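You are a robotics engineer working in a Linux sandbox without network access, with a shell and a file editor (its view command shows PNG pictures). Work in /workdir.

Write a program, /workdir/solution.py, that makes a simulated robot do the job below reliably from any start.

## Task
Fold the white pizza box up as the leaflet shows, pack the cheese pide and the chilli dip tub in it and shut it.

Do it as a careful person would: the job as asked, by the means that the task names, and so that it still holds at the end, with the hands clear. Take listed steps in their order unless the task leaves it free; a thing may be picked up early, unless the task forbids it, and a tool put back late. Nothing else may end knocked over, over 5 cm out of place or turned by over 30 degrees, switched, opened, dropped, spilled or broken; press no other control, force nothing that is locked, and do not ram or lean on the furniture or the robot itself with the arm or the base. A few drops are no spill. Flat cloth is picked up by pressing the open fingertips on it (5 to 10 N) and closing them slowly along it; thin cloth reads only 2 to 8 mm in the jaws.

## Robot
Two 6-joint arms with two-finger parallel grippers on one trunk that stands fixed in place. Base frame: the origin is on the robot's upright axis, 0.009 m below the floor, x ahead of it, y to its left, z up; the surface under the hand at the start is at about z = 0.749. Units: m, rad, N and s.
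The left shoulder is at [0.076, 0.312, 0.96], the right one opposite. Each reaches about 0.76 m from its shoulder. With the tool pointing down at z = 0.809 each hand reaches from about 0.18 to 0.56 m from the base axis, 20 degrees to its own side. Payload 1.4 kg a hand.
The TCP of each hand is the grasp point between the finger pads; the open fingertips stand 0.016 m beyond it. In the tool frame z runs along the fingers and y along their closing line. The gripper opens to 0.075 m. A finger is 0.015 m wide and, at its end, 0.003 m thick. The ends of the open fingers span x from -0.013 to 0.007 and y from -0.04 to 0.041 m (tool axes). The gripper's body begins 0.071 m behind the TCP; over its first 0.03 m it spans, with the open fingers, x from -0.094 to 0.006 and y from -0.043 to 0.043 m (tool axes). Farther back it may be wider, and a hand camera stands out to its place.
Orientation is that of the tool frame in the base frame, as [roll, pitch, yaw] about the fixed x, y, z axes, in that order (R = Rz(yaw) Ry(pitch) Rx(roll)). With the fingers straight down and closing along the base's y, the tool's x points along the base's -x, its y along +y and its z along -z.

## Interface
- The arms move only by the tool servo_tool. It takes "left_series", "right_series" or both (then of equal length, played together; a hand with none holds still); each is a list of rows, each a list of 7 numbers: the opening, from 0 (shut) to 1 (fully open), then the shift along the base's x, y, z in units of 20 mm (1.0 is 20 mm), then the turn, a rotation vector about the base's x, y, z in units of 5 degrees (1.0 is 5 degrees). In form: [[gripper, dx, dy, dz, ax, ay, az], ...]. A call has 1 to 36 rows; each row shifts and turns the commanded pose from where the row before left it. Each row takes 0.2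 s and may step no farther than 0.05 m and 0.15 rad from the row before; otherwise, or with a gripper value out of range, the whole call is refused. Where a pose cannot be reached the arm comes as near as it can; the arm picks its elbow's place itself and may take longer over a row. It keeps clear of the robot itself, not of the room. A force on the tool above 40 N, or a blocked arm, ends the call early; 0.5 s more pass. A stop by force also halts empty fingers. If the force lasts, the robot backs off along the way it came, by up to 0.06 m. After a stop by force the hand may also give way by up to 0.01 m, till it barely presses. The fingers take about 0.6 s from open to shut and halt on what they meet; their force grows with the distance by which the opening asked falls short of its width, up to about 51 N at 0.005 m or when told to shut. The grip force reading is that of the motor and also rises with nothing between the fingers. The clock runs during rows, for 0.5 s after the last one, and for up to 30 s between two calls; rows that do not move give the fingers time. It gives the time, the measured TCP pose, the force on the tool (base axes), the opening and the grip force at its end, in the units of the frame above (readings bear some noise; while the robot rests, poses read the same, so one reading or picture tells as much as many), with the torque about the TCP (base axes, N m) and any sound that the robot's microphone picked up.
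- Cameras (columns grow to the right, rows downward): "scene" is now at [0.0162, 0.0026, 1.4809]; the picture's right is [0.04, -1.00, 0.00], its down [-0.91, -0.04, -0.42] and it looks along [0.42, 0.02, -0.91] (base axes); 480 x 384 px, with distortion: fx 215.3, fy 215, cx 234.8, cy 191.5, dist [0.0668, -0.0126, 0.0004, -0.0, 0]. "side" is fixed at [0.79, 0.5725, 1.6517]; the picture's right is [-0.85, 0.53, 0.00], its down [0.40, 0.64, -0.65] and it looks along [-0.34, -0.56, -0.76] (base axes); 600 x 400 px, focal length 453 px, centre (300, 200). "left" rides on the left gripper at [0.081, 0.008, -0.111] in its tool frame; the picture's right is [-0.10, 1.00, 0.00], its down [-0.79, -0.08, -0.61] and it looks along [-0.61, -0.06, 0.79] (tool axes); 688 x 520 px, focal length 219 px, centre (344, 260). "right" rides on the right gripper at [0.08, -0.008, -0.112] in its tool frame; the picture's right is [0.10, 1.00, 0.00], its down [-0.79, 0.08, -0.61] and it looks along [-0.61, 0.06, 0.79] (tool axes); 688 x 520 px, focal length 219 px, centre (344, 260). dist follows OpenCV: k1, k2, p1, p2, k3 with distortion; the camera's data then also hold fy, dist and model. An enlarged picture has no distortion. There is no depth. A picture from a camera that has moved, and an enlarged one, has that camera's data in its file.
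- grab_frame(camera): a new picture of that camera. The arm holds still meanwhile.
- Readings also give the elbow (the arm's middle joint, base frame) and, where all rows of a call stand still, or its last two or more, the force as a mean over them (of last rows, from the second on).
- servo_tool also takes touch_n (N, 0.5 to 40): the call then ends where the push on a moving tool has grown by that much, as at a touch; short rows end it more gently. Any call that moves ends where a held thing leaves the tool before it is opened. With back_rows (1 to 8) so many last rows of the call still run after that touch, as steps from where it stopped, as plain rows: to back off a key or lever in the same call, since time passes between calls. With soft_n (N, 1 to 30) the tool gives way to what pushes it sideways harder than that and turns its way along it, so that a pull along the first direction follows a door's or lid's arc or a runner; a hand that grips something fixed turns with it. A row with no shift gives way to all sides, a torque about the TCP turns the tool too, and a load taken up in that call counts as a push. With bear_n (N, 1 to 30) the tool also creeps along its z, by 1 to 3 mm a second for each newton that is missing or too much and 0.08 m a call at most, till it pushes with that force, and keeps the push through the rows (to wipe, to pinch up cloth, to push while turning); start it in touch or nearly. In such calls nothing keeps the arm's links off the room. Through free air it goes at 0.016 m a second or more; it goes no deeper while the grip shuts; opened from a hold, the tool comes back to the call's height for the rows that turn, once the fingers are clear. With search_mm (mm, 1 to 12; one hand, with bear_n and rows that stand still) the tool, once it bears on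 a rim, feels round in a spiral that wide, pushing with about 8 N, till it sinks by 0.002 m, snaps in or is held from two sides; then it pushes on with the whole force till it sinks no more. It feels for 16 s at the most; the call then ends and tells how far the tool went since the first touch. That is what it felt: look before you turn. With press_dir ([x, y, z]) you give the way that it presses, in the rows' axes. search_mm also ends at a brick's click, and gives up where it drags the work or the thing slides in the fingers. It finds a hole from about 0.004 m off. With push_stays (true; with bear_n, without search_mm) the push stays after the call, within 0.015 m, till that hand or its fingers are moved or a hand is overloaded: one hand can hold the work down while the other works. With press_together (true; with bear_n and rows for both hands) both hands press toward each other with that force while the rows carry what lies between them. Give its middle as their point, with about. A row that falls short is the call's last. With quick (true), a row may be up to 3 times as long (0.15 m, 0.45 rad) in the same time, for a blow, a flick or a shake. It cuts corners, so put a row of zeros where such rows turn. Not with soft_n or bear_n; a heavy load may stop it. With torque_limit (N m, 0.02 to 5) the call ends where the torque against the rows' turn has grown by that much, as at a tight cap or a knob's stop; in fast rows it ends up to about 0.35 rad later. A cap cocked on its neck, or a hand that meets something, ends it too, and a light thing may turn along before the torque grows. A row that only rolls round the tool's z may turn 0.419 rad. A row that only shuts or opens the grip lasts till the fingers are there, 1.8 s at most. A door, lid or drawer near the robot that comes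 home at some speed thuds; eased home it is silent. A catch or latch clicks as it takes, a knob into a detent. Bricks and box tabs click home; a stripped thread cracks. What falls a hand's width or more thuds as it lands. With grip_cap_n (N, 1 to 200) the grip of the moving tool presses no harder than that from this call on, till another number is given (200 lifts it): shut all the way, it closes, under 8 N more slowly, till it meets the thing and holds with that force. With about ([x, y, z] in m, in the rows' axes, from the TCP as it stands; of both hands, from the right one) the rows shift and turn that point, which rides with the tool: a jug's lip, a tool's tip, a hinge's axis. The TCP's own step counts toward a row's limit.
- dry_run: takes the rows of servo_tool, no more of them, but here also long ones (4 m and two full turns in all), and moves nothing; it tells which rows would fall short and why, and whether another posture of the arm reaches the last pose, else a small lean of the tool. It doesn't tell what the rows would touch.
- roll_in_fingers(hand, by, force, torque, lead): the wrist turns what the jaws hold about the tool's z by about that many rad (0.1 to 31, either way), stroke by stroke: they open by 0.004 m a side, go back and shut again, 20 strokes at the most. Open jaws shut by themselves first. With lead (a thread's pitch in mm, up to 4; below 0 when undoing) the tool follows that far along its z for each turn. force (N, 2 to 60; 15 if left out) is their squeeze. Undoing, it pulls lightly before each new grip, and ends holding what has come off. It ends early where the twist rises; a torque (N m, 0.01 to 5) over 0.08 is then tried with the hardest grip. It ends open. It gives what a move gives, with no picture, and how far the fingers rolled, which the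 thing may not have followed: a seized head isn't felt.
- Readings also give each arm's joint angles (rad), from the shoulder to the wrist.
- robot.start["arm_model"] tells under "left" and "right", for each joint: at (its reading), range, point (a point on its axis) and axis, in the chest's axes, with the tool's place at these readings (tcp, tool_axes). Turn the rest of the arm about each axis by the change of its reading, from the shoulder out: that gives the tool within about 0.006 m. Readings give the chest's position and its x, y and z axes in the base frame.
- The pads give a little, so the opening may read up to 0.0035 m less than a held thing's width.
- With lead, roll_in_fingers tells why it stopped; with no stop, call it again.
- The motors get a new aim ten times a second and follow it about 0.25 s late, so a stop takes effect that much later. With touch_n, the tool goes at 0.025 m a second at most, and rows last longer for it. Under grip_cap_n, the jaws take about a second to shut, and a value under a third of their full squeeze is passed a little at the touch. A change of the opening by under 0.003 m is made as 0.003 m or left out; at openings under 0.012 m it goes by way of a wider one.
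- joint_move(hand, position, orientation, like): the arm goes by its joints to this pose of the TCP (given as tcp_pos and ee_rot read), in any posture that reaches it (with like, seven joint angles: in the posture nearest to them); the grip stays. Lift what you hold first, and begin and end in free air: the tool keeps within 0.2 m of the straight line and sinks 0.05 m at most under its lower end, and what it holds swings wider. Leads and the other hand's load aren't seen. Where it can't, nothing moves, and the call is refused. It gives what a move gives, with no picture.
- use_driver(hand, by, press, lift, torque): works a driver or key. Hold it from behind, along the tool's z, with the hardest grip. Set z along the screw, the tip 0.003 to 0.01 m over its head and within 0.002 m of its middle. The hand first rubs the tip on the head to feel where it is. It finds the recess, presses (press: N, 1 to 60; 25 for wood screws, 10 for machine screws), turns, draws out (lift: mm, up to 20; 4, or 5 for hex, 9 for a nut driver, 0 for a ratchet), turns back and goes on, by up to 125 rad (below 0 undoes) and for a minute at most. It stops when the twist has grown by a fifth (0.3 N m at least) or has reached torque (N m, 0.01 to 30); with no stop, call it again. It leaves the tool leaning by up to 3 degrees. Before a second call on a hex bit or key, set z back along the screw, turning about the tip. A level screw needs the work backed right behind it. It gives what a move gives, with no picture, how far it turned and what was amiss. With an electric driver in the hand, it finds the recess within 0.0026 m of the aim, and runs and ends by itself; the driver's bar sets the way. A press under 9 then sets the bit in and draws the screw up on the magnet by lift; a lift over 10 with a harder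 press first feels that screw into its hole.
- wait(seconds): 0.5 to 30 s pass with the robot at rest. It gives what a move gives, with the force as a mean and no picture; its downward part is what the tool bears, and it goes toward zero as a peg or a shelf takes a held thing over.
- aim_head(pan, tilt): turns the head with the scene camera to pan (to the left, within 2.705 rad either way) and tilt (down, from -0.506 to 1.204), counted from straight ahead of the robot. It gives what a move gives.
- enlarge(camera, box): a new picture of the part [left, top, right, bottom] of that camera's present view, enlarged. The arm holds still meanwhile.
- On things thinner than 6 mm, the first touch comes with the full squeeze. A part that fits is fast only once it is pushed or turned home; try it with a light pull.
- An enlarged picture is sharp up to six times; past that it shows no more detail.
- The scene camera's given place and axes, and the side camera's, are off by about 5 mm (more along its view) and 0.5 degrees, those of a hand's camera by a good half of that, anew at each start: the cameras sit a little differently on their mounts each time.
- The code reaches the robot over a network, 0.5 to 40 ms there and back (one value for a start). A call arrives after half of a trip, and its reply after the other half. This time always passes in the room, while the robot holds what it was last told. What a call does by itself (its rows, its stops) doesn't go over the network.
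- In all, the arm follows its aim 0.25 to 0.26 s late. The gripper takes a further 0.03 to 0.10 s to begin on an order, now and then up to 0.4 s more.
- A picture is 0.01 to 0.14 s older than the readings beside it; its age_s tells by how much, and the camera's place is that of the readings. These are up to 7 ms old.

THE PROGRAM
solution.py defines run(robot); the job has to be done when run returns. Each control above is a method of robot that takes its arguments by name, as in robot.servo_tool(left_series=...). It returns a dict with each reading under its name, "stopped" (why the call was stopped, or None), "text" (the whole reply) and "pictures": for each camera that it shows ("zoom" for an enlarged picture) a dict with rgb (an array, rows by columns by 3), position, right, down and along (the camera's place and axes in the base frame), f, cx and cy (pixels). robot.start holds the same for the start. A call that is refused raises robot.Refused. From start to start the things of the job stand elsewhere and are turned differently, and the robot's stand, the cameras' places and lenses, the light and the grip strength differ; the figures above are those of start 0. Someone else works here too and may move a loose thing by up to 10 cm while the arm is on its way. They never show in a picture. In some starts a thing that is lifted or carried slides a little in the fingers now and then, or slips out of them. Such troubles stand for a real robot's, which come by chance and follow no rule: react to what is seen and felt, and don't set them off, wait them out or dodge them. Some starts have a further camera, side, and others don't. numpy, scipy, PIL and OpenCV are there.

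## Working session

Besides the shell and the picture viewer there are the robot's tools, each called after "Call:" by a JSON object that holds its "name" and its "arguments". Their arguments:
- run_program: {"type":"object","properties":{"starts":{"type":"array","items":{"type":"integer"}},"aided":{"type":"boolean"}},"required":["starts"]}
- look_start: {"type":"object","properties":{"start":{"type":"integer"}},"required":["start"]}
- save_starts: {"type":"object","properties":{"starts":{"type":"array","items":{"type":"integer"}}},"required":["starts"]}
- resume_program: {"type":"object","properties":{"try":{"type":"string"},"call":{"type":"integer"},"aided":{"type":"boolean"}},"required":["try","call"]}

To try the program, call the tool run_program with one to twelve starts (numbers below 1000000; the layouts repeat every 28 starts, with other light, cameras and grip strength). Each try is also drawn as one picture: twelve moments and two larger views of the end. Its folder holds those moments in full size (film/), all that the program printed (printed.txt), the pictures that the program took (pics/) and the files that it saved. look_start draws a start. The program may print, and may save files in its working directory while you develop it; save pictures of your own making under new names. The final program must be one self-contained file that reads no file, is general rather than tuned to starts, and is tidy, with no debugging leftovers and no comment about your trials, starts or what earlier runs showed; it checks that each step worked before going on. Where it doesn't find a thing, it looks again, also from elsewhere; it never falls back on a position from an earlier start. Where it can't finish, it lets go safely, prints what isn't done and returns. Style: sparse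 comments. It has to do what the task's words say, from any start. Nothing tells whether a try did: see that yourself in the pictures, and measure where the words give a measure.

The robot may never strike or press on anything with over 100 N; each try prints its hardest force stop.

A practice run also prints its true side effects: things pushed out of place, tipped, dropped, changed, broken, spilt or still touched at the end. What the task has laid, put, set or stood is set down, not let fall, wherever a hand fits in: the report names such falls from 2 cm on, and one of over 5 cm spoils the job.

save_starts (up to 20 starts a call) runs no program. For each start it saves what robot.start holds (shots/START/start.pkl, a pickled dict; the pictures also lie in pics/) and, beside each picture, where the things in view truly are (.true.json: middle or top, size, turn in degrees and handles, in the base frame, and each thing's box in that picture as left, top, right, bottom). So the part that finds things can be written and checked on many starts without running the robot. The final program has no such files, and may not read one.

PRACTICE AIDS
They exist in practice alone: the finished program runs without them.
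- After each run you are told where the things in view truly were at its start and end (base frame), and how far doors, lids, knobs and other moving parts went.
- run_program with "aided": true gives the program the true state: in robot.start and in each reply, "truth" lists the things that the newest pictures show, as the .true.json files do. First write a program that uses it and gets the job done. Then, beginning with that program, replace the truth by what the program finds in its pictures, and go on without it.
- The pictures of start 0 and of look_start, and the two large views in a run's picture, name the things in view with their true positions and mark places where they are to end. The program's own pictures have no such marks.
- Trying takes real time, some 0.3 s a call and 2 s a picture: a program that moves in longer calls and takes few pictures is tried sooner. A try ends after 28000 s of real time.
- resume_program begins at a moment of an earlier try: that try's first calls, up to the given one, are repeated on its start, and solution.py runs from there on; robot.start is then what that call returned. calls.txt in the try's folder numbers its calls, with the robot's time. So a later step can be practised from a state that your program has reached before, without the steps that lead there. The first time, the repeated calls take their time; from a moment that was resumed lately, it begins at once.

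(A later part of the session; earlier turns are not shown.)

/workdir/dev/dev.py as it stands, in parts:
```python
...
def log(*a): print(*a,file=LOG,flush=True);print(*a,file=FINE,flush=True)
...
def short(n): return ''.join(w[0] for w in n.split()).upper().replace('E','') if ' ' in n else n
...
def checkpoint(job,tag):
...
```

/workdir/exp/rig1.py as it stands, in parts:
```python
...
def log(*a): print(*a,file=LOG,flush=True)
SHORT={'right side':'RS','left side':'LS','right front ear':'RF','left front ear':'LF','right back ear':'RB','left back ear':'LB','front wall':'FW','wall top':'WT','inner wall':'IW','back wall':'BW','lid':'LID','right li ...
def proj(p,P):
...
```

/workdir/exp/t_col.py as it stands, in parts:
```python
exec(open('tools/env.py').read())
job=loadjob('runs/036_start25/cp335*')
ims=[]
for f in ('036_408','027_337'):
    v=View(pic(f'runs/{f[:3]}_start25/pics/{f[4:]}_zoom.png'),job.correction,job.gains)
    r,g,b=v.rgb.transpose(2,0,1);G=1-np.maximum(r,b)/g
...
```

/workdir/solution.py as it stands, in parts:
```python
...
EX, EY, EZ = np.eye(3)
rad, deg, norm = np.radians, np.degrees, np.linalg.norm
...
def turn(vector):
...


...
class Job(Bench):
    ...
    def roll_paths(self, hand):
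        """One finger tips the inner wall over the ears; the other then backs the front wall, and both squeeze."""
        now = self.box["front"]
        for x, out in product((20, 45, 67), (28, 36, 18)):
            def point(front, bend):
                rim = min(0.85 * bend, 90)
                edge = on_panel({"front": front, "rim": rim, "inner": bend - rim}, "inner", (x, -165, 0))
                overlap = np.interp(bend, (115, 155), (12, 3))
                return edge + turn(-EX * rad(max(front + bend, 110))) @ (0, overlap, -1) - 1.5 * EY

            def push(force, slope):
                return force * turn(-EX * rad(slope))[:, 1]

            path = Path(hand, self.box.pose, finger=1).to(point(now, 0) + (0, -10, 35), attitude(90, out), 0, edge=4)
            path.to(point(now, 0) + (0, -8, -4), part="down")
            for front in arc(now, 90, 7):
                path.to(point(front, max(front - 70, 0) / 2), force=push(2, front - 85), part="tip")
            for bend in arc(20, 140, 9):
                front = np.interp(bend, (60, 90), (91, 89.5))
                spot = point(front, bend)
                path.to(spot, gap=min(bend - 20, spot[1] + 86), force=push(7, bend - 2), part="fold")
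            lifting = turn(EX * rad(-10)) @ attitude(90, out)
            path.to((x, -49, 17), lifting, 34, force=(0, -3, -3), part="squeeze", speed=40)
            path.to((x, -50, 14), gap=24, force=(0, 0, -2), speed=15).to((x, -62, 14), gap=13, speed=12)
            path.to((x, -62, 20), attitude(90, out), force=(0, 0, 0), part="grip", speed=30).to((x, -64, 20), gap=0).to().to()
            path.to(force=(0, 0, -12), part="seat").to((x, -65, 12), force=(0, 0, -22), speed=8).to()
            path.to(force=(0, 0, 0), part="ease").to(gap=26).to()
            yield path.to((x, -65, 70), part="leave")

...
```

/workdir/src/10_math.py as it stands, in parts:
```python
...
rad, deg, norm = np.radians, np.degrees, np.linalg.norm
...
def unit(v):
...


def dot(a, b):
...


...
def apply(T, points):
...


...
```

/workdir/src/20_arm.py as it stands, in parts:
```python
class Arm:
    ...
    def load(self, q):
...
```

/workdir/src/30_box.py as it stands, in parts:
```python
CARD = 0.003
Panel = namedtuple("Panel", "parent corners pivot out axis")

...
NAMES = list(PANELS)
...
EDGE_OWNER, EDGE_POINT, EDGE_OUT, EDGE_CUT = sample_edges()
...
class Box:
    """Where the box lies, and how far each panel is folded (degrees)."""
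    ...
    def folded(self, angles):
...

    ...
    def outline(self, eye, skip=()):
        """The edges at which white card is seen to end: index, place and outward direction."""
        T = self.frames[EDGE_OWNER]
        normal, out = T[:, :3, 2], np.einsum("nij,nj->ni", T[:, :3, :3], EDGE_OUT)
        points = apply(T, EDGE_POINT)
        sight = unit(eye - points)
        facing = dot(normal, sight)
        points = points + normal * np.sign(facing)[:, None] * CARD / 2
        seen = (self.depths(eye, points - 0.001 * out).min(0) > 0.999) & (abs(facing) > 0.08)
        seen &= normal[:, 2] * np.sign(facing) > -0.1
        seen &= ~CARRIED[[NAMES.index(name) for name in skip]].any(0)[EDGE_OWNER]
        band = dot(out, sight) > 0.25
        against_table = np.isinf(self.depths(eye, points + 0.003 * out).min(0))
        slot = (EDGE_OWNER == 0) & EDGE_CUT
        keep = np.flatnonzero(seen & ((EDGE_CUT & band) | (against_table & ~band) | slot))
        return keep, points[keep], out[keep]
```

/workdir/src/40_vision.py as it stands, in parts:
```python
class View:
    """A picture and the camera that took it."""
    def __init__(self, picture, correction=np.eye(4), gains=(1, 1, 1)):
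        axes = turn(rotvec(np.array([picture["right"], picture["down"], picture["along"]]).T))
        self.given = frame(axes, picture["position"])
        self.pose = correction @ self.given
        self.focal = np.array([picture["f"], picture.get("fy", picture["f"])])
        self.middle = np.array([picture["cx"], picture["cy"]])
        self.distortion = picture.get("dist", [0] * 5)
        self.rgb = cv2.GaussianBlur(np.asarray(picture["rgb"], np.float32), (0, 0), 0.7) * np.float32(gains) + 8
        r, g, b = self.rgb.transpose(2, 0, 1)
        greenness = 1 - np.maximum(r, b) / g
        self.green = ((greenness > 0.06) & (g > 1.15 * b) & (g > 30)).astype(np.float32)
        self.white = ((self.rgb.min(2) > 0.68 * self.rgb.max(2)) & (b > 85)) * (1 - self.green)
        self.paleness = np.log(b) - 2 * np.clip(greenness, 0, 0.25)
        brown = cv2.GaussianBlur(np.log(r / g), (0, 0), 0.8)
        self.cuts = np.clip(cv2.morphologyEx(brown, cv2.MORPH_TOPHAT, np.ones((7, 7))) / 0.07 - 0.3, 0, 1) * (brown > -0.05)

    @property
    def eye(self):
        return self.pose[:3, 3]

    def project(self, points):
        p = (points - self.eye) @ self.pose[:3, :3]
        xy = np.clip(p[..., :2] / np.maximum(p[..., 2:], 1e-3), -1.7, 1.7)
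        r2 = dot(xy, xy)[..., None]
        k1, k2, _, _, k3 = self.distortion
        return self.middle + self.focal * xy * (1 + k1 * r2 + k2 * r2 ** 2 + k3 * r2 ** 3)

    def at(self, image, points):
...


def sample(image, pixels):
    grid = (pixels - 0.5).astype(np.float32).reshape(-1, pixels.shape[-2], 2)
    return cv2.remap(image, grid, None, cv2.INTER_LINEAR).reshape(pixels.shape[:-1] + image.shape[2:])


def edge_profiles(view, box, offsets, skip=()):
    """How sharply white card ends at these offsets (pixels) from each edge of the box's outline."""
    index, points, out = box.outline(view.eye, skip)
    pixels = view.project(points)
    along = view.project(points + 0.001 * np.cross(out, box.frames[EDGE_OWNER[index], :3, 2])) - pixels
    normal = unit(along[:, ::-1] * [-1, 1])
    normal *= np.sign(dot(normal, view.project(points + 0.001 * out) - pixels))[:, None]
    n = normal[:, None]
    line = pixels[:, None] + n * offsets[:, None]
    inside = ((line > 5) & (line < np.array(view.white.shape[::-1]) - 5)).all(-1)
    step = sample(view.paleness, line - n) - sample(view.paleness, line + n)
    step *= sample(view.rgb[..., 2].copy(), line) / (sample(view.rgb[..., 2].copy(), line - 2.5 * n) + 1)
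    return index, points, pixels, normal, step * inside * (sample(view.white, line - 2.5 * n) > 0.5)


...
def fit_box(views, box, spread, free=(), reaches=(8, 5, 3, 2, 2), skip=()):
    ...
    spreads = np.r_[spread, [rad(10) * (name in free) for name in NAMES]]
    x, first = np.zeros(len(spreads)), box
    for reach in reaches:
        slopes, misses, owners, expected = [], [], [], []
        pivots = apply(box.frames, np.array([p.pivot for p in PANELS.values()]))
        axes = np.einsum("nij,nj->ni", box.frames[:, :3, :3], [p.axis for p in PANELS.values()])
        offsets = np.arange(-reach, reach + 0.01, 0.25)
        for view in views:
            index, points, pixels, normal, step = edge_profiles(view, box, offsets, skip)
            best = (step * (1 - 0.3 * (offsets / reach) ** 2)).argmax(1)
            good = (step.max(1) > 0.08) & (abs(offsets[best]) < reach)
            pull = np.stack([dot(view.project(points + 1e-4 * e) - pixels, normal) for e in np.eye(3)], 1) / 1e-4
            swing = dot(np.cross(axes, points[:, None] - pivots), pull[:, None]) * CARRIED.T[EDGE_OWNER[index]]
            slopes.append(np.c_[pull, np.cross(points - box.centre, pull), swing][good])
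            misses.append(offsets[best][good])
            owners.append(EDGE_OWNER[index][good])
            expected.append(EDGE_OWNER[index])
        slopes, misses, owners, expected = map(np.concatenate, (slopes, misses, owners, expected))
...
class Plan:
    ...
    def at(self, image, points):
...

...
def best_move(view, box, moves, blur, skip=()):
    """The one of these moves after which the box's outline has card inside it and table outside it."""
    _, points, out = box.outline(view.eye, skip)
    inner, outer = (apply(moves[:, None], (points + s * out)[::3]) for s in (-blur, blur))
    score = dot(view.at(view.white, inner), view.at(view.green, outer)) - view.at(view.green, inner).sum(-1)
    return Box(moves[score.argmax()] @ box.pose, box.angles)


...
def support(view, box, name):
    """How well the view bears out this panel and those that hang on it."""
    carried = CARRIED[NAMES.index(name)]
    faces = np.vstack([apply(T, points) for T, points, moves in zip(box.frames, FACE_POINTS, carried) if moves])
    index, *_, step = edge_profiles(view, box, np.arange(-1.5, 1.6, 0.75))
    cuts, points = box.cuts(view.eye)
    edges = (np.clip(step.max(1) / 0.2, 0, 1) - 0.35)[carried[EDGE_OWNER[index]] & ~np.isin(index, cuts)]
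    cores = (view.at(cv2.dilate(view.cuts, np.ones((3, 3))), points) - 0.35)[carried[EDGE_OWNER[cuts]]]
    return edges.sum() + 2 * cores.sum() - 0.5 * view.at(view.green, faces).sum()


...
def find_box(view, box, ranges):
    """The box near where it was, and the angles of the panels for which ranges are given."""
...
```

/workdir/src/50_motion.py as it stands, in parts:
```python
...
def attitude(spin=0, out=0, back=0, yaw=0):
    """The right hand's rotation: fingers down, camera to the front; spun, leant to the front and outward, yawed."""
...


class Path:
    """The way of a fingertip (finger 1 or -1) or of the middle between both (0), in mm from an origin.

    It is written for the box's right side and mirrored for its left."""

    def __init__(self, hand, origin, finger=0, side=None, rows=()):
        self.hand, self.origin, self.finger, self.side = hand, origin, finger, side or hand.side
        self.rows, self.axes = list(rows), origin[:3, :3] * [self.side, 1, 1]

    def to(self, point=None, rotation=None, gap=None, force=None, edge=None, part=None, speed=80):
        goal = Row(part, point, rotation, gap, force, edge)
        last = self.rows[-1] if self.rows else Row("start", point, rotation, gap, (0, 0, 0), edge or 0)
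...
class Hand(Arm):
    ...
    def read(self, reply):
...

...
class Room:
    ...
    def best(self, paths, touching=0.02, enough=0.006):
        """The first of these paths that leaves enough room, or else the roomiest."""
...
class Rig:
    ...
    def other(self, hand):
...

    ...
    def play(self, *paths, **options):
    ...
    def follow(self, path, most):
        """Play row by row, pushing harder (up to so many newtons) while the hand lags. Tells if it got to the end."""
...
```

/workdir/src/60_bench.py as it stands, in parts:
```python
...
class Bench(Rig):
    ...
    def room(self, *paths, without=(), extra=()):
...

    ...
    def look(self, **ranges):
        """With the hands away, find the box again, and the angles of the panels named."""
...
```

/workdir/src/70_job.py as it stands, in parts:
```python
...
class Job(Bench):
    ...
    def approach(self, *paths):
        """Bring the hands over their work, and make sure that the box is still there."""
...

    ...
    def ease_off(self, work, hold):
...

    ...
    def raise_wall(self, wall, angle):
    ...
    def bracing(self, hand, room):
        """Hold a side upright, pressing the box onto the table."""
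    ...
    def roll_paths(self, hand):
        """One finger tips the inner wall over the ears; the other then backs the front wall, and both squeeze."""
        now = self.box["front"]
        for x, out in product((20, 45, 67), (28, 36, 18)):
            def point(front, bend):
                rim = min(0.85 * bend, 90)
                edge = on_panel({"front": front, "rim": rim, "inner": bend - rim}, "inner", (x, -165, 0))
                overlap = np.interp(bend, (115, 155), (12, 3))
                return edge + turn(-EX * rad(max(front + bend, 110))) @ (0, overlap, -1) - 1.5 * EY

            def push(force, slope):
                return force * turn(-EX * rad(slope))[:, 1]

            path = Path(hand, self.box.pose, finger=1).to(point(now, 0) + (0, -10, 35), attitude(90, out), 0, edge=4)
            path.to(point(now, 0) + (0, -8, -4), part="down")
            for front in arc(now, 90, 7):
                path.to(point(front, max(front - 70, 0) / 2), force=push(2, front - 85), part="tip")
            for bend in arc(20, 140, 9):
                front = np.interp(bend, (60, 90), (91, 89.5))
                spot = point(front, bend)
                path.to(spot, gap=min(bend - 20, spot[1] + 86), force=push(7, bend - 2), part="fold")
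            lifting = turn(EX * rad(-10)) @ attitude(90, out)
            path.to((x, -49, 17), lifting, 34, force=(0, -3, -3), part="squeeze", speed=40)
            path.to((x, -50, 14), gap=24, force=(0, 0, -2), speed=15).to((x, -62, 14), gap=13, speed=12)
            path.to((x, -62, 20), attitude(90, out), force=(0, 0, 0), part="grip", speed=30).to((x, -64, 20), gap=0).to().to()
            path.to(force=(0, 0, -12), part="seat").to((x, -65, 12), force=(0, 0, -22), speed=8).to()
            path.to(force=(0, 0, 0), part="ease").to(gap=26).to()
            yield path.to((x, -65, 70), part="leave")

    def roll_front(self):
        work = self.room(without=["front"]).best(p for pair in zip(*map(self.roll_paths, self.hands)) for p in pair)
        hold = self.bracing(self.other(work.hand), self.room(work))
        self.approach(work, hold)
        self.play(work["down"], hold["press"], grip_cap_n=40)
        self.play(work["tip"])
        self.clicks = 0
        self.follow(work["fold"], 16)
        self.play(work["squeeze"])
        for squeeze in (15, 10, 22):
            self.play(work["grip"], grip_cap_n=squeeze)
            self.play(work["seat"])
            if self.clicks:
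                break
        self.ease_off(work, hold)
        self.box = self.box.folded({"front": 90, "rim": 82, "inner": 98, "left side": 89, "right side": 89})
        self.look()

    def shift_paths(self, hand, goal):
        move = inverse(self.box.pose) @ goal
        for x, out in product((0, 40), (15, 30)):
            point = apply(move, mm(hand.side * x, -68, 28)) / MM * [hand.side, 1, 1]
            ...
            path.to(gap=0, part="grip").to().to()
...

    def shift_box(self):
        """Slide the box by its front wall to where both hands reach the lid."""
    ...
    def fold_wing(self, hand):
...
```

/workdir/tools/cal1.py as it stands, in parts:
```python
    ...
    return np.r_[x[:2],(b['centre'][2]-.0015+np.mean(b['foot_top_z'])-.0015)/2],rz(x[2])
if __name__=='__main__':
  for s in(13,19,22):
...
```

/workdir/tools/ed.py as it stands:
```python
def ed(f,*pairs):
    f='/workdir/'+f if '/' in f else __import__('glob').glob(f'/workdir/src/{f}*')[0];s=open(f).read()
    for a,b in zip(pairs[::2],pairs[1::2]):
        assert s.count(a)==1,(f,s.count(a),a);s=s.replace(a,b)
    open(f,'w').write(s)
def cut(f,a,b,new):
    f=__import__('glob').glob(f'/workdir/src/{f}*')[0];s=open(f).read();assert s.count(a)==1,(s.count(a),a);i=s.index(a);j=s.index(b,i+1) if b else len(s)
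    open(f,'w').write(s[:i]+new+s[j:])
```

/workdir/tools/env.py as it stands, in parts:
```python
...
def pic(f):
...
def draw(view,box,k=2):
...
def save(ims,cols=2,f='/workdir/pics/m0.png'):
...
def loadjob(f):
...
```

View /workdir/pics/m0.png

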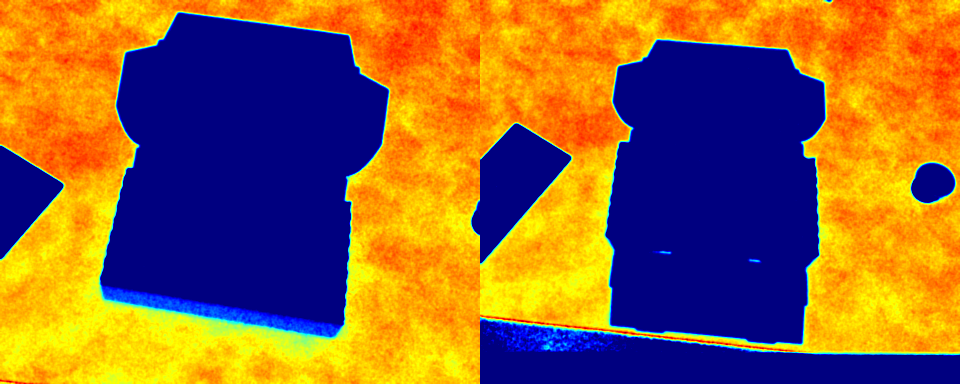

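```bash
cd /workdir && python3 - <<'E'
exec(open('tools/ed.py').read())
cut('40','        greenness = 1 - np.maximum(r, b) / g','\n    @property','''        self.greenness = np.clip(1 - np.maximum(r, b) / g, 0, 0.25)
        greenish = (self.greenness > 0.06) & (g > 1.15 * b) & (g > 30)
        usual = np.median(np.r_[self.greenness[greenish], 0.12])
        self.green = (greenish & (self.greenness > 0.45 * usual)).astype(np.float32)
        self.card = ((self.rgb.min(2) > 0.68 * self.rgb.max(2)) & (b > 40)) * (1 - self.green)
        self.white = self.card * (b > 85)
        self.paleness = np.log(b) - 2 * self.greenness
        brown = cv2.morphologyEx(cv2.GaussianBlur(np.log(r / b), (0, 0), 0.8), cv2.MORPH_TOPHAT, np.ones((7, 7)))
        self.cuts = cv2.dilate(np.clip(brown / 0.06 - 0.5, 0, 1), np.ones((2, 2)))
''')
cut('40','def edge_profiles(','\n\nFit = ','''def edge_pixels(view, box, skip=()):
    """The box's outline in a view: index, place, pixel, and outward direction in the picture."""
    index, points, out = box.outline(view.eye, skip)
    pixels = view.project(points)
    along = view.project(points + 0.001 * np.cross(out, box.frames[EDGE_OWNER[index], :3, 2])) - pixels
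    normal = unit(along[:, ::-1] * [-1, 1])
    return index, points, pixels, normal * np.sign(dot(normal, view.project(points + 0.001 * out) - pixels))[:, None]


def edge_profiles(view, pixels, normal, offsets):
    """How sharply card ends at these offsets from each pixel."""
    n = normal[:, None]
    line = pixels[:, None] + n * offsets[:, None]
    inside = ((line > 5) & (line < np.array(view.white.shape[::-1]) - 5)).all(-1)
    step = sample(view.paleness, line - n) - sample(view.paleness, line + n)
    step *= sample(view.rgb[..., 2].copy(), line) / (sample(view.rgb[..., 2].copy(), line - 2.5 * n) + 1)
    step = np.maximum(step, 2 * (sample(view.greenness, line + n) - sample(view.greenness, line - n)))
    return step * inside * (sample(view.card, line - 2.5 * n) > 0.5)
''')
ed('40','''            index, points, pixels, normal, step = edge_profiles(view, box, offsets, skip)
''','''            index, points, pixels, normal = edge_pixels(view, box, skip)
            step = edge_profiles(view, pixels, normal, offsets)
''','''    index, *_, step = edge_profiles(view, box, np.arange(-1.5, 1.6, 0.75))
''','''    index, _, pixels, normal = edge_pixels(view, box)
    step = edge_profiles(view, pixels, normal, np.arange(-1.5, 1.6, 0.75))
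''','view.at(cv2.dilate(view.cuts, np.ones((3, 3))), points)','view.at(view.cuts, points)',
'''    _, points, out = box.outline(view.eye, skip)
    inner, outer = (apply(moves[:, None], (points + s * out)[::3]) for s in (-blur, blur))
    score = dot(view.at(view.white, inner), view.at(view.green, outer)) - view.at(view.green, inner).sum(-1)
''','''    _, points, _, normal = (column[::3] for column in edge_pixels(view, box, skip))
    pixels = view.project(apply(moves[:, None], points))
    inner, outer = (pixels + s * normal * view.focal / norm(points - view.eye, axis=1)[:, None] for s in (-blur, blur))
    score = dot(sample(view.card, inner), sample(view.green, outer)) - sample(view.green, inner).sum(-1)
''','''    grid = (pixels - 0.5)''','''    if not pixels.size:
        return np.zeros(pixels.shape[:-1] + image.shape[2:])
    grid = (pixels - 0.5)''')
E
cat > exp/t_look.py <<'E'
exec(open('tools/env.py').read())
job=loadjob('runs/036_start25/cp335*');job0=loadjob('runs/025_start25/cp197*')
def T(f,box,**r):
    v=View(pic(f'runs/{f[:3]}_start25/pics/{f[4:]}_zoom.png'),job.correction,job.gains);r={k.replace('_',' '):s for k,s in r.items()};t=time.time()
    fit=find_box(v,box,r);b=fit.box
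    print(f,fit.count,len(b.outline(v.eye)[0]),(b.centre[:2]*1000).round(),round(deg(b.yaw)),{short(k):(round(b[k]),round(support(v,b,k))) for k in r},round(time.time()-t,1));return v,b
v,b=T('036_408',job.box,back=(0,90))
B=job0.box
T('026_253',B,right_side=(60,110),right_front_ear=(-15,140));B=B.folded({'right front ear':50})
T('026_267',B,right_side=(60,110),right_back_ear=(-15,140));B=B.folded({'right back ear':93})
T('026_295',B,left_side=(60,110),left_front_ear=(-15,140));B=B.folded({'left front ear':91})
T('026_308',B,left_side=(60,110),left_back_ear=(-15,140));B=B.folded({'left back ear':90,'left side':79})
v2,b2=T('027_337',B,right_side=(60,110),right_front_ear=(-15,140))
T('025_206',job0.box.folded({'right side':0}),right_side=(0,150),right_front_ear=(-16,6),right_back_ear=(-16,6))
for f in ('034_399','036_395'):
    v3,b3=T(f,job.box);print(support(v3,b3,'front'));T(f,job.box,front=(20,95),rim=(0,90),inner=(0,105))
E
python3 exp/t_look.py
```

```text
036_408 279 357 [365. -77.] -100 {'back': (20, 108)} 0.3
026_253 398 438 [372. -84.] -95 {'RS': (84, 64), 'RF': (51, 28)} 0.7
026_267 408 445 [373. -85.] -95 {'RS': (85, 88), 'RB': (83, 15)} 0.6
026_295 415 450 [373. -85.] -95 {'LS': (81, 84), 'LF': (91, 24)} 0.6
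026_308 410 457 [373. -85.] -95 {'LS': (79, 78), 'LB': (83, 13)} 0.6
027_337 413 453 [372. -85.] -96 {'RS': (83, 82), 'RF': (92, 23)} 0.6
025_206 403 420 [372. -84.] -95 {'RS': (77, 74), 'RF': (-1, 24), 'RB': (-1, 11)} 0.7
034_399 207 356 [358. -84.] -98 {} 0.1
0.37664747
034_399 265 359 [358. -83.] -98 {'front': (53, 49), 'rim': (52, 45), 'inner': (65, 7)} 0.7
036_395 264 356 [363. -80.] -100 {} 0.1
-7.6361256
036_395 262 360 [363. -80.] -100 {'front': (93, 3), 'rim': (2, 11), 'inner': (54, 10)} 0.7
```

```bash
cd /workdir && cat > exp/t_look2.py <<'E'
exec(open('tools/env.py').read())
job=loadjob('runs/036_start25/cp335*')
v=View(pic('runs/036_start25/pics/395_zoom.png'),job.correction,job.gains);b=find_box(v,job.box.folded({'front':90,'left side':89}),{}).box
index,_,px,n=edge_pixels(v,b);off=np.arange(-5,5.01,.25);st=edge_profiles(v,px,n,off)
for i,nm in enumerate(NAMES):
    m=EDGE_OWNER[index]==i
    if m.any(): print(nm,m.sum(),np.median(st[m].max(1)).round(2),np.percentile(off[st[m].argmax(1)],[20,50,80]))
im=draw(v,b,3);save([im[470:1050,270:1110]],1)
E
python3 exp/t_look2.py
```

```text
front 85 0.22 [-2.5  -2.25 -0.7 ]
rim 2 0.52 [1.1   2.375 3.65 ]
back 14 0.67 [0.    0.125 0.25 ]
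lid 12 0.57 [-0.2    0.125  0.25 ]
flap 68 0.66 [-0.25  0.    0.  ]
right side 36 0.48 [0.   0.25 2.5 ]
right front ear 4 0.27 [1.05  3.375 5.   ]
right back ear 13 0.23 [-0.65 -0.25  0.  ]
right wing 37 0.69 [0.   0.25 0.25]
left side 36 0.39 [1.   1.25 3.75]
left front ear 4 0.37 [1.05  3.375 5.   ]
left back ear 13 0.16 [-0.15  0.25  0.5 ]
left wing 37 0.7 [0.   0.25 0.25]
```

View /workdir/pics/m0.png

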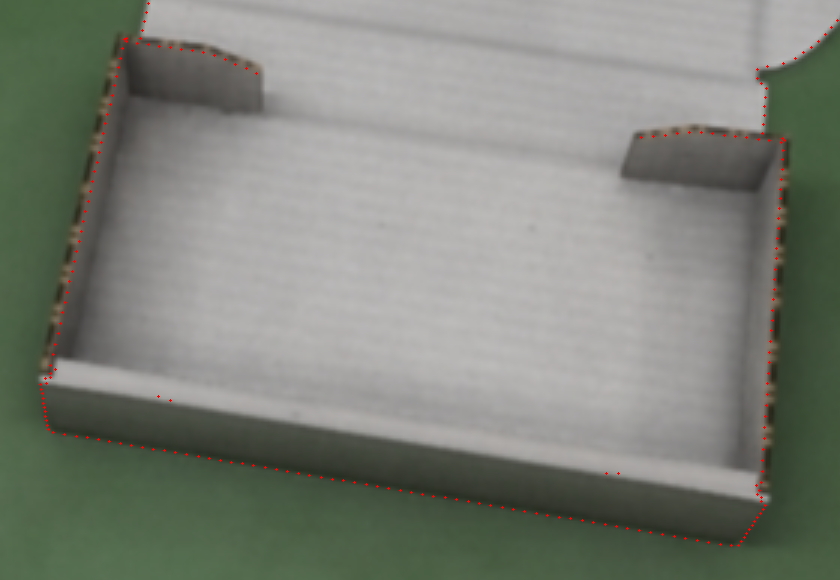

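```bash
cd /workdir && python3 - <<'E'
exec(open('tools/ed.py').read())
ed('30','''        return keep, points[keep], out[keep]
''','''        return keep, (points - CREASE * out * ~EDGE_CUT[:, None])[keep], out[keep]
''','CARD = 0.003\n','CARD, CREASE = 0.003, 0.005\n')
cut('70','            path.to((x, -62, 20), attitude(90, out), force','    def shift_paths','''            path.to((x, -64, 16), attitude(90, out), 0, speed=30).to().to()
            path.to(force=(0, 0, -12), part="seat").to((x, -65, 12), force=(0, 0, -20), speed=8).to()
            path.to(force=(0, 0, 0), part="ease").to(gap=16).to().to(gap=28).to()
            yield path.to((x, -65, 70), part="leave")

    def roll_front(self):
        work = self.room(without=["front"]).best(p for pair in zip(*map(self.roll_paths, self.hands)) for p in pair)
        hold = self.bracing(self.other(work.hand), self.room(work))
        self.approach(work, hold)
        self.play(work["down"], hold["press"], grip_cap_n=40)
        self.play(work["tip"])
        self.clicks = 0
        self.follow(work["fold"], 16)
        self.play(work["squeeze"], grip_cap_n=30)
        self.play(work["seat"], grip_cap_n=15)
        self.ease_off(work, hold)
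        self.box = self.box.folded({"front": 90, "rim": 82, "inner": 98, "left side": 89, "right side": 89})
        self.look()

    def poking(self, hand, point, force):
        """Press down on a point of the box with shut fingers."""
        def path(spin, out):
            way = Path(hand, self.box.pose).to(np.add(point, (0, 0, 25)), attitude(spin, out), 0)
            way.to(np.add(point, (0, 0, 5)), part="press").to(point, speed=15).to(force=(0, 0, -force)).to()
            return way.to(force=(0, 0, 0), part="leave").to(np.add(point, (0, 0, 30)))

        return self.room(without=["base"]).best(path(spin, out) for out in (0, 12, 24) for spin in (0, 20, -20))

    def seat_tabs(self, hand, force):
        work = self.poking(hand, (40, -65, 49), force)
        self.approach(work)
        self.play(work["press"])
        self.play(work["leave"])
        self.look()

''')
E
python3 exp/t_look.py | sed -n '1p;8,11p'
tools/build <<'E'
def script(job,resumed):
    job.roll_front()
    job.seat_tabs(job.right,24)
    checkpoint(job,'rolled')
    job.raise_wall('back',60)
    job.shift_box()
    checkpoint(job,'back')
    job.fold_wing(job.right)
    checkpoint(job,'wing')
E
tools/fk 25 runs/030_start25/cp295_603.pkl
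```

```text
036_408 326 357 [363. -77.] -100 {'back': (21, 108)} 0.3
034_399 207 356 [359. -80.] -99 {} 0.1
-11.183319
034_399 257 360 [358. -83.] -98 {'front': (50, 45), 'rim': (50, 44), 'inner': (69, 7)} 0.8
036_395 322 356 [363. -80.] -100 {} 0.1
 plan left 7 #2 plan right 6 #0 plan right 38 #0 == CP 324 rolled t 40 real 0 plan left 5 #18 plan left 18 #0 == CP 340 back t 62 real 1 plan right 6 #0 plan left 11 #22 == CP 364 wing t 92 real 2 
```

Call:
{"name": "resume_program", "arguments": {"try": "030_start25", "call": 295, "aided": true}}

```text
start 25: the program ran to its end; ended at 672 s after 48 calls; force stops 0; side effects: none; picture: runs/037_start25/film.png
truly, at the start (base frame, m): white pizza box middle [0.47, -0.112, 0.747], turned -96.0 degrees; cheese pide middle [0.39, 0.215, 0.763], turned -36.0 degrees; white pizza box inside top [0.471, -0.112, 0.749], turned -96.0 degrees; chilli dip tub middle [0.371, -0.325, 0.762], turned -95.0 degrees; white pizza box right front ear middle [0.359, -0.246, 0.747], turned to -0.0 degrees (shut 90.0, open 0.0); white pizza box left front ear middle [0.388, 0.041, 0.747], turned to -0.0 degrees (shut 90.0, open 0.0); white pizza box inner wall middle [0.325, -0.097, 0.747], turned to 0.0 degrees (shut 90.0, open 0.0); white pizza box right side middle [0.455, -0.256, 0.747], turned to 0.0 degrees (shut 90.0, open 0.0); white pizza box wall top middle [0.35, -0.1, 0.747], turned to -0.0 degrees (shut 90.0, open 0.0); white pizza box front wall middle [0.376, -0.103, 0.747], turned to -0.0 degrees (shut 90.0, open 0.0); white pizza box left side middle [0.484, 0.031, 0.747], turned to 0.0 degrees (shut 90.0, open 0.0); pide board middle [0.39, 0.215, 0.749], turned -124.0 degrees; white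 pizza box right back ear middle [0.548, -0.265, 0.747], turned to 0.0 degrees (shut 90.0, open 0.0); white pizza box back wall middle [0.563, -0.122, 0.747], turned to -0.0 degrees (shut 90.0, open 0.0); white pizza box left back ear middle [0.578, 0.021, 0.747], turned to 0.0 degrees (shut 90.0, open 0.0); white pizza box right lid wing middle [0.641, -0.265, 0.747], turned to 0.0 degrees (shut 90.0, open 0.0)
truly, at the end (base frame, m): white pizza box middle [0.368, -0.078, 0.747], turned -101.0 degrees; cheese pide middle [0.39, 0.215, 0.763], turned -36.0 degrees; white pizza box inside top [0.37, -0.079, 0.749], turned -101.0 degrees; chilli dip tub middle [0.41, -0.376, 0.762], turned -96.0 degrees; white pizza box right side middle [0.346, -0.199, 0.77], turned to 86.6 degrees (shut 90.0, open 0.0); white pizza box right front ear middle [0.284, -0.158, 0.771], turned to 90.5 degrees (shut 90.0, open 0.0); pide board middle [0.39, 0.215, 0.749], turned -124.0 degrees; white pizza box right back ear middle [0.416, -0.187, 0.771], turned to 92.6 degrees (shut 90.0, open 0.0)
truly, parts that move: white pizza box right front ear turns from 90 (shut) to 0 (open) degrees: -0 at the start, -0 to 114.2 on the way, 90.5 at the end; white pizza box left front ear turns from 90 (shut) to 0 (open) degrees: -0 at the start, -0 to 103.6 on the way, 90.7 at the end; white pizza box inner wall turns from 90 (shut) to 0 (open) degrees: 0 at the start, 0 to 69 on the way, 38 at the end; white pizza box right side turns from 90 (shut) to 0 (open) degrees: 0 at the start, 0 to 90.6 on the way, 86.6 at the end; white pizza box wall top turns from 90 (shut) to 0 (open) degrees: -0 at the start, -0 to 97.9 on the way, 55.6 at the end; white pizza box front wall turns from 90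 (shut) to 0 (open) degrees: -0 at the start, -0 to 91.6 on the way, 47.2 at the end; white pizza box left side turns from 90 (shut) to 0 (open) degrees: 0 at the start, 0 to 91.3 on the way, 84.2 at the end; white pizza box right back ear turns from 90 (shut) to 0 (open) degrees: 0 at the start, 0 to 92.6 on the way, 92.6 at the end
```

```bash
cd /workdir && tools/fine '[0-9] l.fold'
```

```text
resume /workdir/runs/030_start25/cp295_603.pkl
 sight left 230 1.0
 l.down (19 -155 48) e(-1 3 2) F(-1 0 -1) r.press (120 10 3) e(-2 2 0) F(0 0 -20) g2 RS=91
 l.tip (17 -68 86) e(-3 3 2) F(0 2 0) front=90 rim=5 inner=4
 l.fold (17 -46 25) e(-3 -4 3) F(0 -4 -5) front=88 rim=98 inner=52 LS=90 box+[ 3 0 0 -1 0]
 l.squeeze (17 -54 27) e(-3 10 11) F(-2 1 -7) g17 front=90 rim=90 inner=69 box+[-2 0 0 0 0]
 l.seat (16 -57 24) e(-4 8 12) F(-2 1 -25) g17 
 l.ease (14 -45 24) e(-6 20 12) F(-1 -1 -3) front=88 inner=57
 l.leave (22 -63 65) e(2 2 -5) F(1 -1 2) front=56 rim=58 inner=39 LS=84 LF=88
 r.leave (123 6 67) e(-1 -2 -3) F(0 0 2) RS=87 box+[0 2 0 0 0]
 look 332 217/361 [366. -80.] -100 [-4. -2.] front=90/56 rim=82/58 inner=98/39 RS=89/86 RF=91/90 RB=93/93 LS=89/84 LF=89/88 LB=90/89
 sight right 116 4.9
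 r.press (36 -60 50) e(-4 5 1) F(0 0 -24) front=47 rim=70 inner=52 RS=90 RF=93 LS=90 LF=93 box+[ 3 3 0 -1 0]
 r.leave (41 -65 75) e(1 0 -4) F(0 0 2) rim=56 inner=38 RS=87 RF=90 LS=84 LF=91
ERROR Failed('the box is not in sight') [('seat_tabs', 1339), ('look', 898)]
```

```bash
cd /workdir && python3 - <<'E'
exec(open('tools/ed.py').read())
cut('70','            lifting = turn(EX * rad(-10))','    def roll_front','''            path.to((x, -46, 20), gap=28, force=(0, -3, -3), part="squeeze", speed=40)
            path.to((x, -46, 10), force=(0, -1, -8), speed=20).to((x, -46, 12), force=(0, 0, -1))
            path.to((x, -62, 15), gap=13, speed=15).to((x, -64, 15), gap=0).to().to()
            path.to(force=(0, 0, -8), part="seat").to((x, -65, 5), force=(0, 0, -18), speed=10).to()
            path.to(force=(0, 0, 0), part="ease").to(gap=16).to().to(gap=28).to()
            yield path.to((x, -65, 70), part="leave")

''')
ed('70','self.play(work["squeeze"], grip_cap_n=30)','self.play(work["squeeze"], grip_cap_n=50)','self.play(work["seat"], grip_cap_n=15)','self.play(work["seat"], grip_cap_n=13)',
'''"left side": 89, "right side": 89})
        self.look()''','''"left side": 89, "right side": 89})
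        self.look(front=(20, 93))''')
E
sed -i 's/^    job.seat_tabs/    assert job.box["front"]>80\n    job.box=job.box.folded({"front":90})\n    job.seat_tabs/' solution.py; tools/rebuild
```

```text
(no output)
```

Call:
{"name": "resume_program", "arguments": {"try": "030_start25", "call": 295, "aided": true}}

```text
start 25: the program ran to its end; ended at 784 s after 102 calls; force stops 0; side effects: none; picture: runs/038_start25/film.png
truly, at the start (base frame, m): white pizza box middle [0.47, -0.112, 0.747], turned -96.0 degrees; cheese pide middle [0.39, 0.215, 0.763], turned -36.0 degrees; white pizza box inside top [0.471, -0.112, 0.749], turned -96.0 degrees; chilli dip tub middle [0.371, -0.325, 0.762], turned -95.0 degrees; white pizza box right front ear middle [0.359, -0.246, 0.747], turned to -0.0 degrees (shut 90.0, open 0.0); white pizza box left front ear middle [0.388, 0.041, 0.747], turned to -0.0 degrees (shut 90.0, open 0.0); white pizza box inner wall middle [0.325, -0.097, 0.747], turned to 0.0 degrees (shut 90.0, open 0.0); white pizza box right side middle [0.455, -0.256, 0.747], turned to 0.0 degrees (shut 90.0, open 0.0); white pizza box wall top middle [0.35, -0.1, 0.747], turned to -0.0 degrees (shut 90.0, open 0.0); white pizza box front wall middle [0.376, -0.103, 0.747], turned to -0.0 degrees (shut 90.0, open 0.0); white pizza box left side middle [0.484, 0.031, 0.747], turned to 0.0 degrees (shut 90.0, open 0.0); pide board middle [0.39, 0.215, 0.749], turned -124.0 degrees; white pizza box right back ear middle [0.548, -0.265, 0.747], turned to 0.0 degrees (shut 90.0, open 0.0); white pizza box back wall middle [0.563, -0.122, 0.747], turned to -0.0 degrees (shut 90.0, open 0.0); white pizza box left back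 ear middle [0.578, 0.021, 0.747], turned to 0.0 degrees (shut 90.0, open 0.0); white pizza box right lid wing middle [0.641, -0.265, 0.747], turned to 0.0 degrees (shut 90.0, open 0.0)
truly, at the end (base frame, m): white pizza box middle [0.31, -0.021, 0.747], turned -110.0 degrees; cheese pide middle [0.39, 0.215, 0.763], turned -36.0 degrees; white pizza box inside top [0.311, -0.021, 0.749], turned -110.0 degrees; chilli dip tub middle [0.41, -0.376, 0.762], turned -96.0 degrees; white pizza box right lid wing middle [0.403, -0.197, 0.832], turned to 18.7 degrees (shut 90.0, open 0.0); pide board middle [0.39, 0.215, 0.749], turned -124.0 degrees; white pizza box right side middle [0.268, -0.135, 0.77], turned to 90.1 degrees (shut 90.0, open 0.0); white pizza box right back ear middle [0.339, -0.134, 0.77], turned to 92.7 degrees (shut 90.0, open 0.0)
truly, parts that move: white pizza box right front ear turns from 90 (shut) to 0 (open) degrees: -0 at the start, -0 to 113.5 on the way, 89.6 at the end; white pizza box left front ear turns from 90 (shut) to 0 (open) degrees: -0 at the start, -0 to 103.1 on the way, 89.6 at the end; white pizza box inner wall turns from 90 (shut) to 0 (open) degrees: 0 at the start, 0 to 109.3 on the way, 90.7 at the end; white pizza box right side turns from 90 (shut) to 0 (open) degrees: 0 at the start, 0 to 90.4 on the way, 90.1 at the end; white pizza box wall top turns from 90 (shut) to 0 (open) degrees: -0 at the start, -0 to 97.5 on the way, 88.4 at the end; white pizza box front wall turns from 90 (shut) to 0 (open) degrees: -0 at the start, -0 to 91.5 on the way, 89.3 at the end; white pizza box left side turns from 90 (shut) to 0 (open) degrees: 0 at the start, 0 to 91.5 on the way, 89.1 at the end; white pizza box right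 back ear turns from 90 (shut) to 0 (open) degrees: 0 at the start, 0 to 92.8 on the way, 92.7 at the end
```

```bash
cd /workdir && tools/fine '[0-9] l.fold'
```

```text
resume /workdir/runs/030_start25/cp295_603.pkl
 sight left 222 1.4
 l.down (19 -157 46) e(-1 1 0) F(0 0 0) r.press (120 11 3) e(-2 3 0) F(0 0 -20) g2 RS=90
 l.tip (17 -68 85) e(-3 3 1) F(0 2 0) front=90 rim=5 inner=4
 l.fold (15 -49 20) e(-5 -8 -1) F(1 -4 -3) rim=98 inner=60 LS=91 box+[ 2 0 0 -1 0]
 l.squeeze (23 -62 6) e(3 2 -9) F(1 -1 3) g8 rim=71 inner=109 LS=88 box+[-2 0 1 0 0]
 l.seat (20 -62 7) e(0 3 2) F(-1 0 -19) g9 rim=76 inner=104
 l.ease (19 -57 5) e(-1 8 0) F(0 -1 1) inner=102
 l.leave (23 -63 64) e(3 2 -6) F(1 -1 3) 
 r.leave (124 7 66) e(0 -1 -4) F(0 0 3) box+[ 0 3 -1 0 0]
 look 329 315/360 [363. -79.] -100 [-2. -0.] front=94/90 rim=82/78 inner=98/101 RS=89/90 RF=91/90 RB=93/93 LS=89/89 LF=89/90 LB=90/89
 sight right 214 1.6
 !! 333 heard: click, click
 r.press (37 -65 48) e(-3 0 -1) F(1 0 -24) rim=90 inner=89
 r.leave (42 -66 74) e(2 -1 -5) F(1 0 3) 
 look 336 323/361 [363. -79.] -100 [-2. -0.] front=90/89 rim=82/90 inner=98/89 RS=89/90 RF=91/90 RB=93/93 LS=89/89 LF=89/90 LB=90/89
== CP 336 rolled t 670 real 96
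 sight left 242 2.9
 l.down (121 -32 20) e(-1 2 0) F(0 0 1) 
 l.grip (121 -33 19) e(-1 1 -1) F(0 -1 1) g2 
 l.fold (117 -85 96) e(-5 28 -7) F(0 -4 -3) g2 back=52 box+[-79 9 59 0 52]
 l.ease (122 -33 21) e(0 1 1) F(0 0 0) g2 back=23 box+[ 80 -9 -56 0 -51]
 l.leave (124 -35 64) e(2 -1 -6) F(1 -2 4) box+[ 0 0 -3 0 -1]
 look 348 328/363 [364. -80.] -100 [-2. -1.] front=90/89 rim=82/90 inner=98/89 back=21/22 RS=89/90 RF=91/90 RB=93/92 LS=89/89 LF=89/90 LB=90/89
 shift to [ 0.33 -0.04] -96.00000000000001
 sight left 111 3.2
 l.down (-2 -66 29) e(-2 2 1) F(0 0 0) 
 l.grip (-1 -68 26) e(-1 0 -2) F(0 0 1) g9 
 l.slide (28 -105 26) e(-1 3 -2) F(0 0 2) g9 box+[-30 40 0 4 0]
 l.leave (30 -108 68) e(1 0 -5) F(0 0 3) 
 look 358 314/365 [334. -40.] -96 [-2. -1.] front=90/89 rim=82/88 inner=98/91 back=21/21 RS=89/90 RF=91/90 RB=93/92 LS=89/89 LF=89/90 LB=90/89
== CP 358 back t 725 real 160
 sight left 125 2.3
 r.down (144 170 15) e(1 -1 -3) F(0 0 0) l.press (6 1 6) e(-4 1 3) F(0 0 -23) 
 r.lift (143 73 85) e(0 0 1) F(-2 -1 -1) back=86 lid=6 RW=7
 0 r.fold (142 64 84) e(0 1 1) F(-2 -2 -1) back=91 lid=8
 1 r.fold (142 64 84) e(3 8 2) F(-4 -3 -2) back=91 lid=8 RW=11
 1 r.fold (141 60 83) e(1 4 1) F(-4 -6 -2) back=91 lid=8 RW=20
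 1 r.fold (138 53 81) e(-1 -4 0) F(-4 -6 0) back=91 lid=8 RW=37 LB=92
 2 r.fold (138 45 82) e(-1 -11 0) F(-2 -4 0) back=91 RW=39 LB=92 box+[-2 2 0 -2 0]
 3 r.fold (141 51 84) e(1 -5 2) F(-2 -1 -1) back=90 RW=29 box+[-2 2 0 -2 0]
 4 r.fold (140 56 85) e(0 1 2) F(-1 -2 -1) RW=26 box+[-2 2 0 -2 0]
 5 r.fold (139 55 85) e(-1 0 2) F(-1 -1 -1) back=88 RW=26 box+[-2 2 0 -2 0]
 6 r.fold (135 54 82) e(-1 2 -2) F(-1 -2 0) back=91 RW=27 box+[-2 2 0 -2 0]
 7 r.fold (131 55 82) e(-1 6 -2) F(-2 -2 0) back=91 RW=28 box+[-2 2 0 -2 0]
 7 r.fold (131 55 82) e(-2 6 -1) F(-3 -3 0) back=91 RW=28 box+[-2 2 0 -2 0]
 7 r.fold (129 55 83) e(-3 6 -1) F(-3 -3 0) back=91 RW=30 box+[-2 2 0 -2 0]
 8 r.fold (124 58 83) e(-4 11 -1) F(-4 -4 -1) back=91 RW=33 box+[-2 2 0 -2 0]
 8 r.fold (124 58 82) e(-4 11 -1) F(-5 -5 0) back=91 RW=33 box+[-2 2 0 -2 0]
 8 r.fold (122 58 84) e(-6 12 1) F(-6 -5 -1) back=91 RW=32 box+[-2 2 0 -2 0]
 9 r.fold (114 63 84) e(-9 19 1) F(-6 -6 -1) back=91 RW=19 LB=92 box+[-2 2 0 -2 0]
 10 r.fold (114 63 85) e(-5 19 2) F(-8 -7 -2) back=91 RW=19 LB=92 box+[-2 2 0 -2 0]
 10 r.fold (114 63 85) e(-5 19 2) F(-9 -7 -2) back=91 RW=19 LB=92 box+[-2 2 0 -2 0]
 10 r.fold (114 63 85) e(-5 19 2) F(-9 -7 -2) back=91 RW=19 LB=92 box+[-2 2 0 -2 0]
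 10 r.fold (114 63 85) e(-5 19 2) F(-9 -7 -2) back=91 RW=19 LB=92 box+[-2 2 0 -2 0]
 10 r.fold (114 63 85) e(-5 19 2) F(-9 -7 -2) back=91 RW=19 LB=92 box+[-3 2 0 -2 0]
 10 r.fold (114 63 85) e(-5 19 2) F(-9 -7 -2) back=91 RW=19 LB=92 box+[-3 2 0 -2 0]
 10 r.fold (114 63 85) e(-5 19 2) F(-9 -7 -2) back=91 RW=19 LB=92 box+[-3 2 0 -2 0]
 10 r.fold (114 63 85) e(-5 19 2) F(-9 -7 -2) back=91 RW=19 LB=92 box+[-3 2 0 -2 0]
 r.fold (114 63 85) e(9 15 1) F(-9 -7 -2) back=91 RW=19 LB=92 box+[-3 2 0 -2 0]
 r.squeeze (93 63 83) e(0 -1 -1) F(-1 -1 -1) 
 !! 391 the left forearm leant on something, up to 6 N
 r.ease (98 74 62) e(0 2 1) F(0 -1 0) back=76 lid=4 LB=90 box+[-11 5 0 -7 0]
 r.leave (154 71 104) e(2 -1 -7) F(0 0 1) back=65 RW=21
 l.leave (9 -1 63) e(-1 -1 -7) F(1 -1 3) back=54 lid=2 box+[-11 11 3 -4 2]
 look 397 281/330 [308. -22.] -110 [-2. -1.] front=90/89 rim=82/88 inner=98/91 back=46/54 RS=89/90 RF=91/90 RB=93/93 RW=16/19 LS=89/89 LF=89/90 LB=90/90
== CP 397 wing t 783 real 236
```

```bash
cd /workdir && cat > tools/relook.py <<'E'
"""relook.py files... : rerun find_box on kept looks"""
exec(open('/workdir/tools/env.py').read())
def short(n): return ''.join(w[0] for w in n.split()).upper().replace('E','') if ' ' in n else n
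def relook(f,**kw):
    p,c,g,pose,ang,ranges,T,fresh=pickle.load(open(f,'rb'));v=View(p,c,g);box=Box(pose,ang);ranges=kw or ranges
    fit=find_box(v,box,ranges);b=fit.box
    print(f[5:-4],f"{fit.count}/{len(b.outline(v.eye)[0])}",((b.centre-T['white pizza box']['centre'])[:2]*1000).round(),*[f"{short(n)}={b[n]:.0f}/{T.get(n,{}).get('now',-99):.0f}({support(v,b,n):.0f})" for n in ranges]);return v,b,T
if __name__=='__main__':
    R=[relook(f) for f in sys.argv[1:]];save([draw(v,b,2 if len(R)<3 else 1) for v,b,T in R[-4:]],min(len(R),2))
E
python3 tools/relook.py runs/038_start25/look397.pkl
```

```text
038_start25/look397 281/330 [-2. -1.] back=46/54(107) RW=16/19(24)
```

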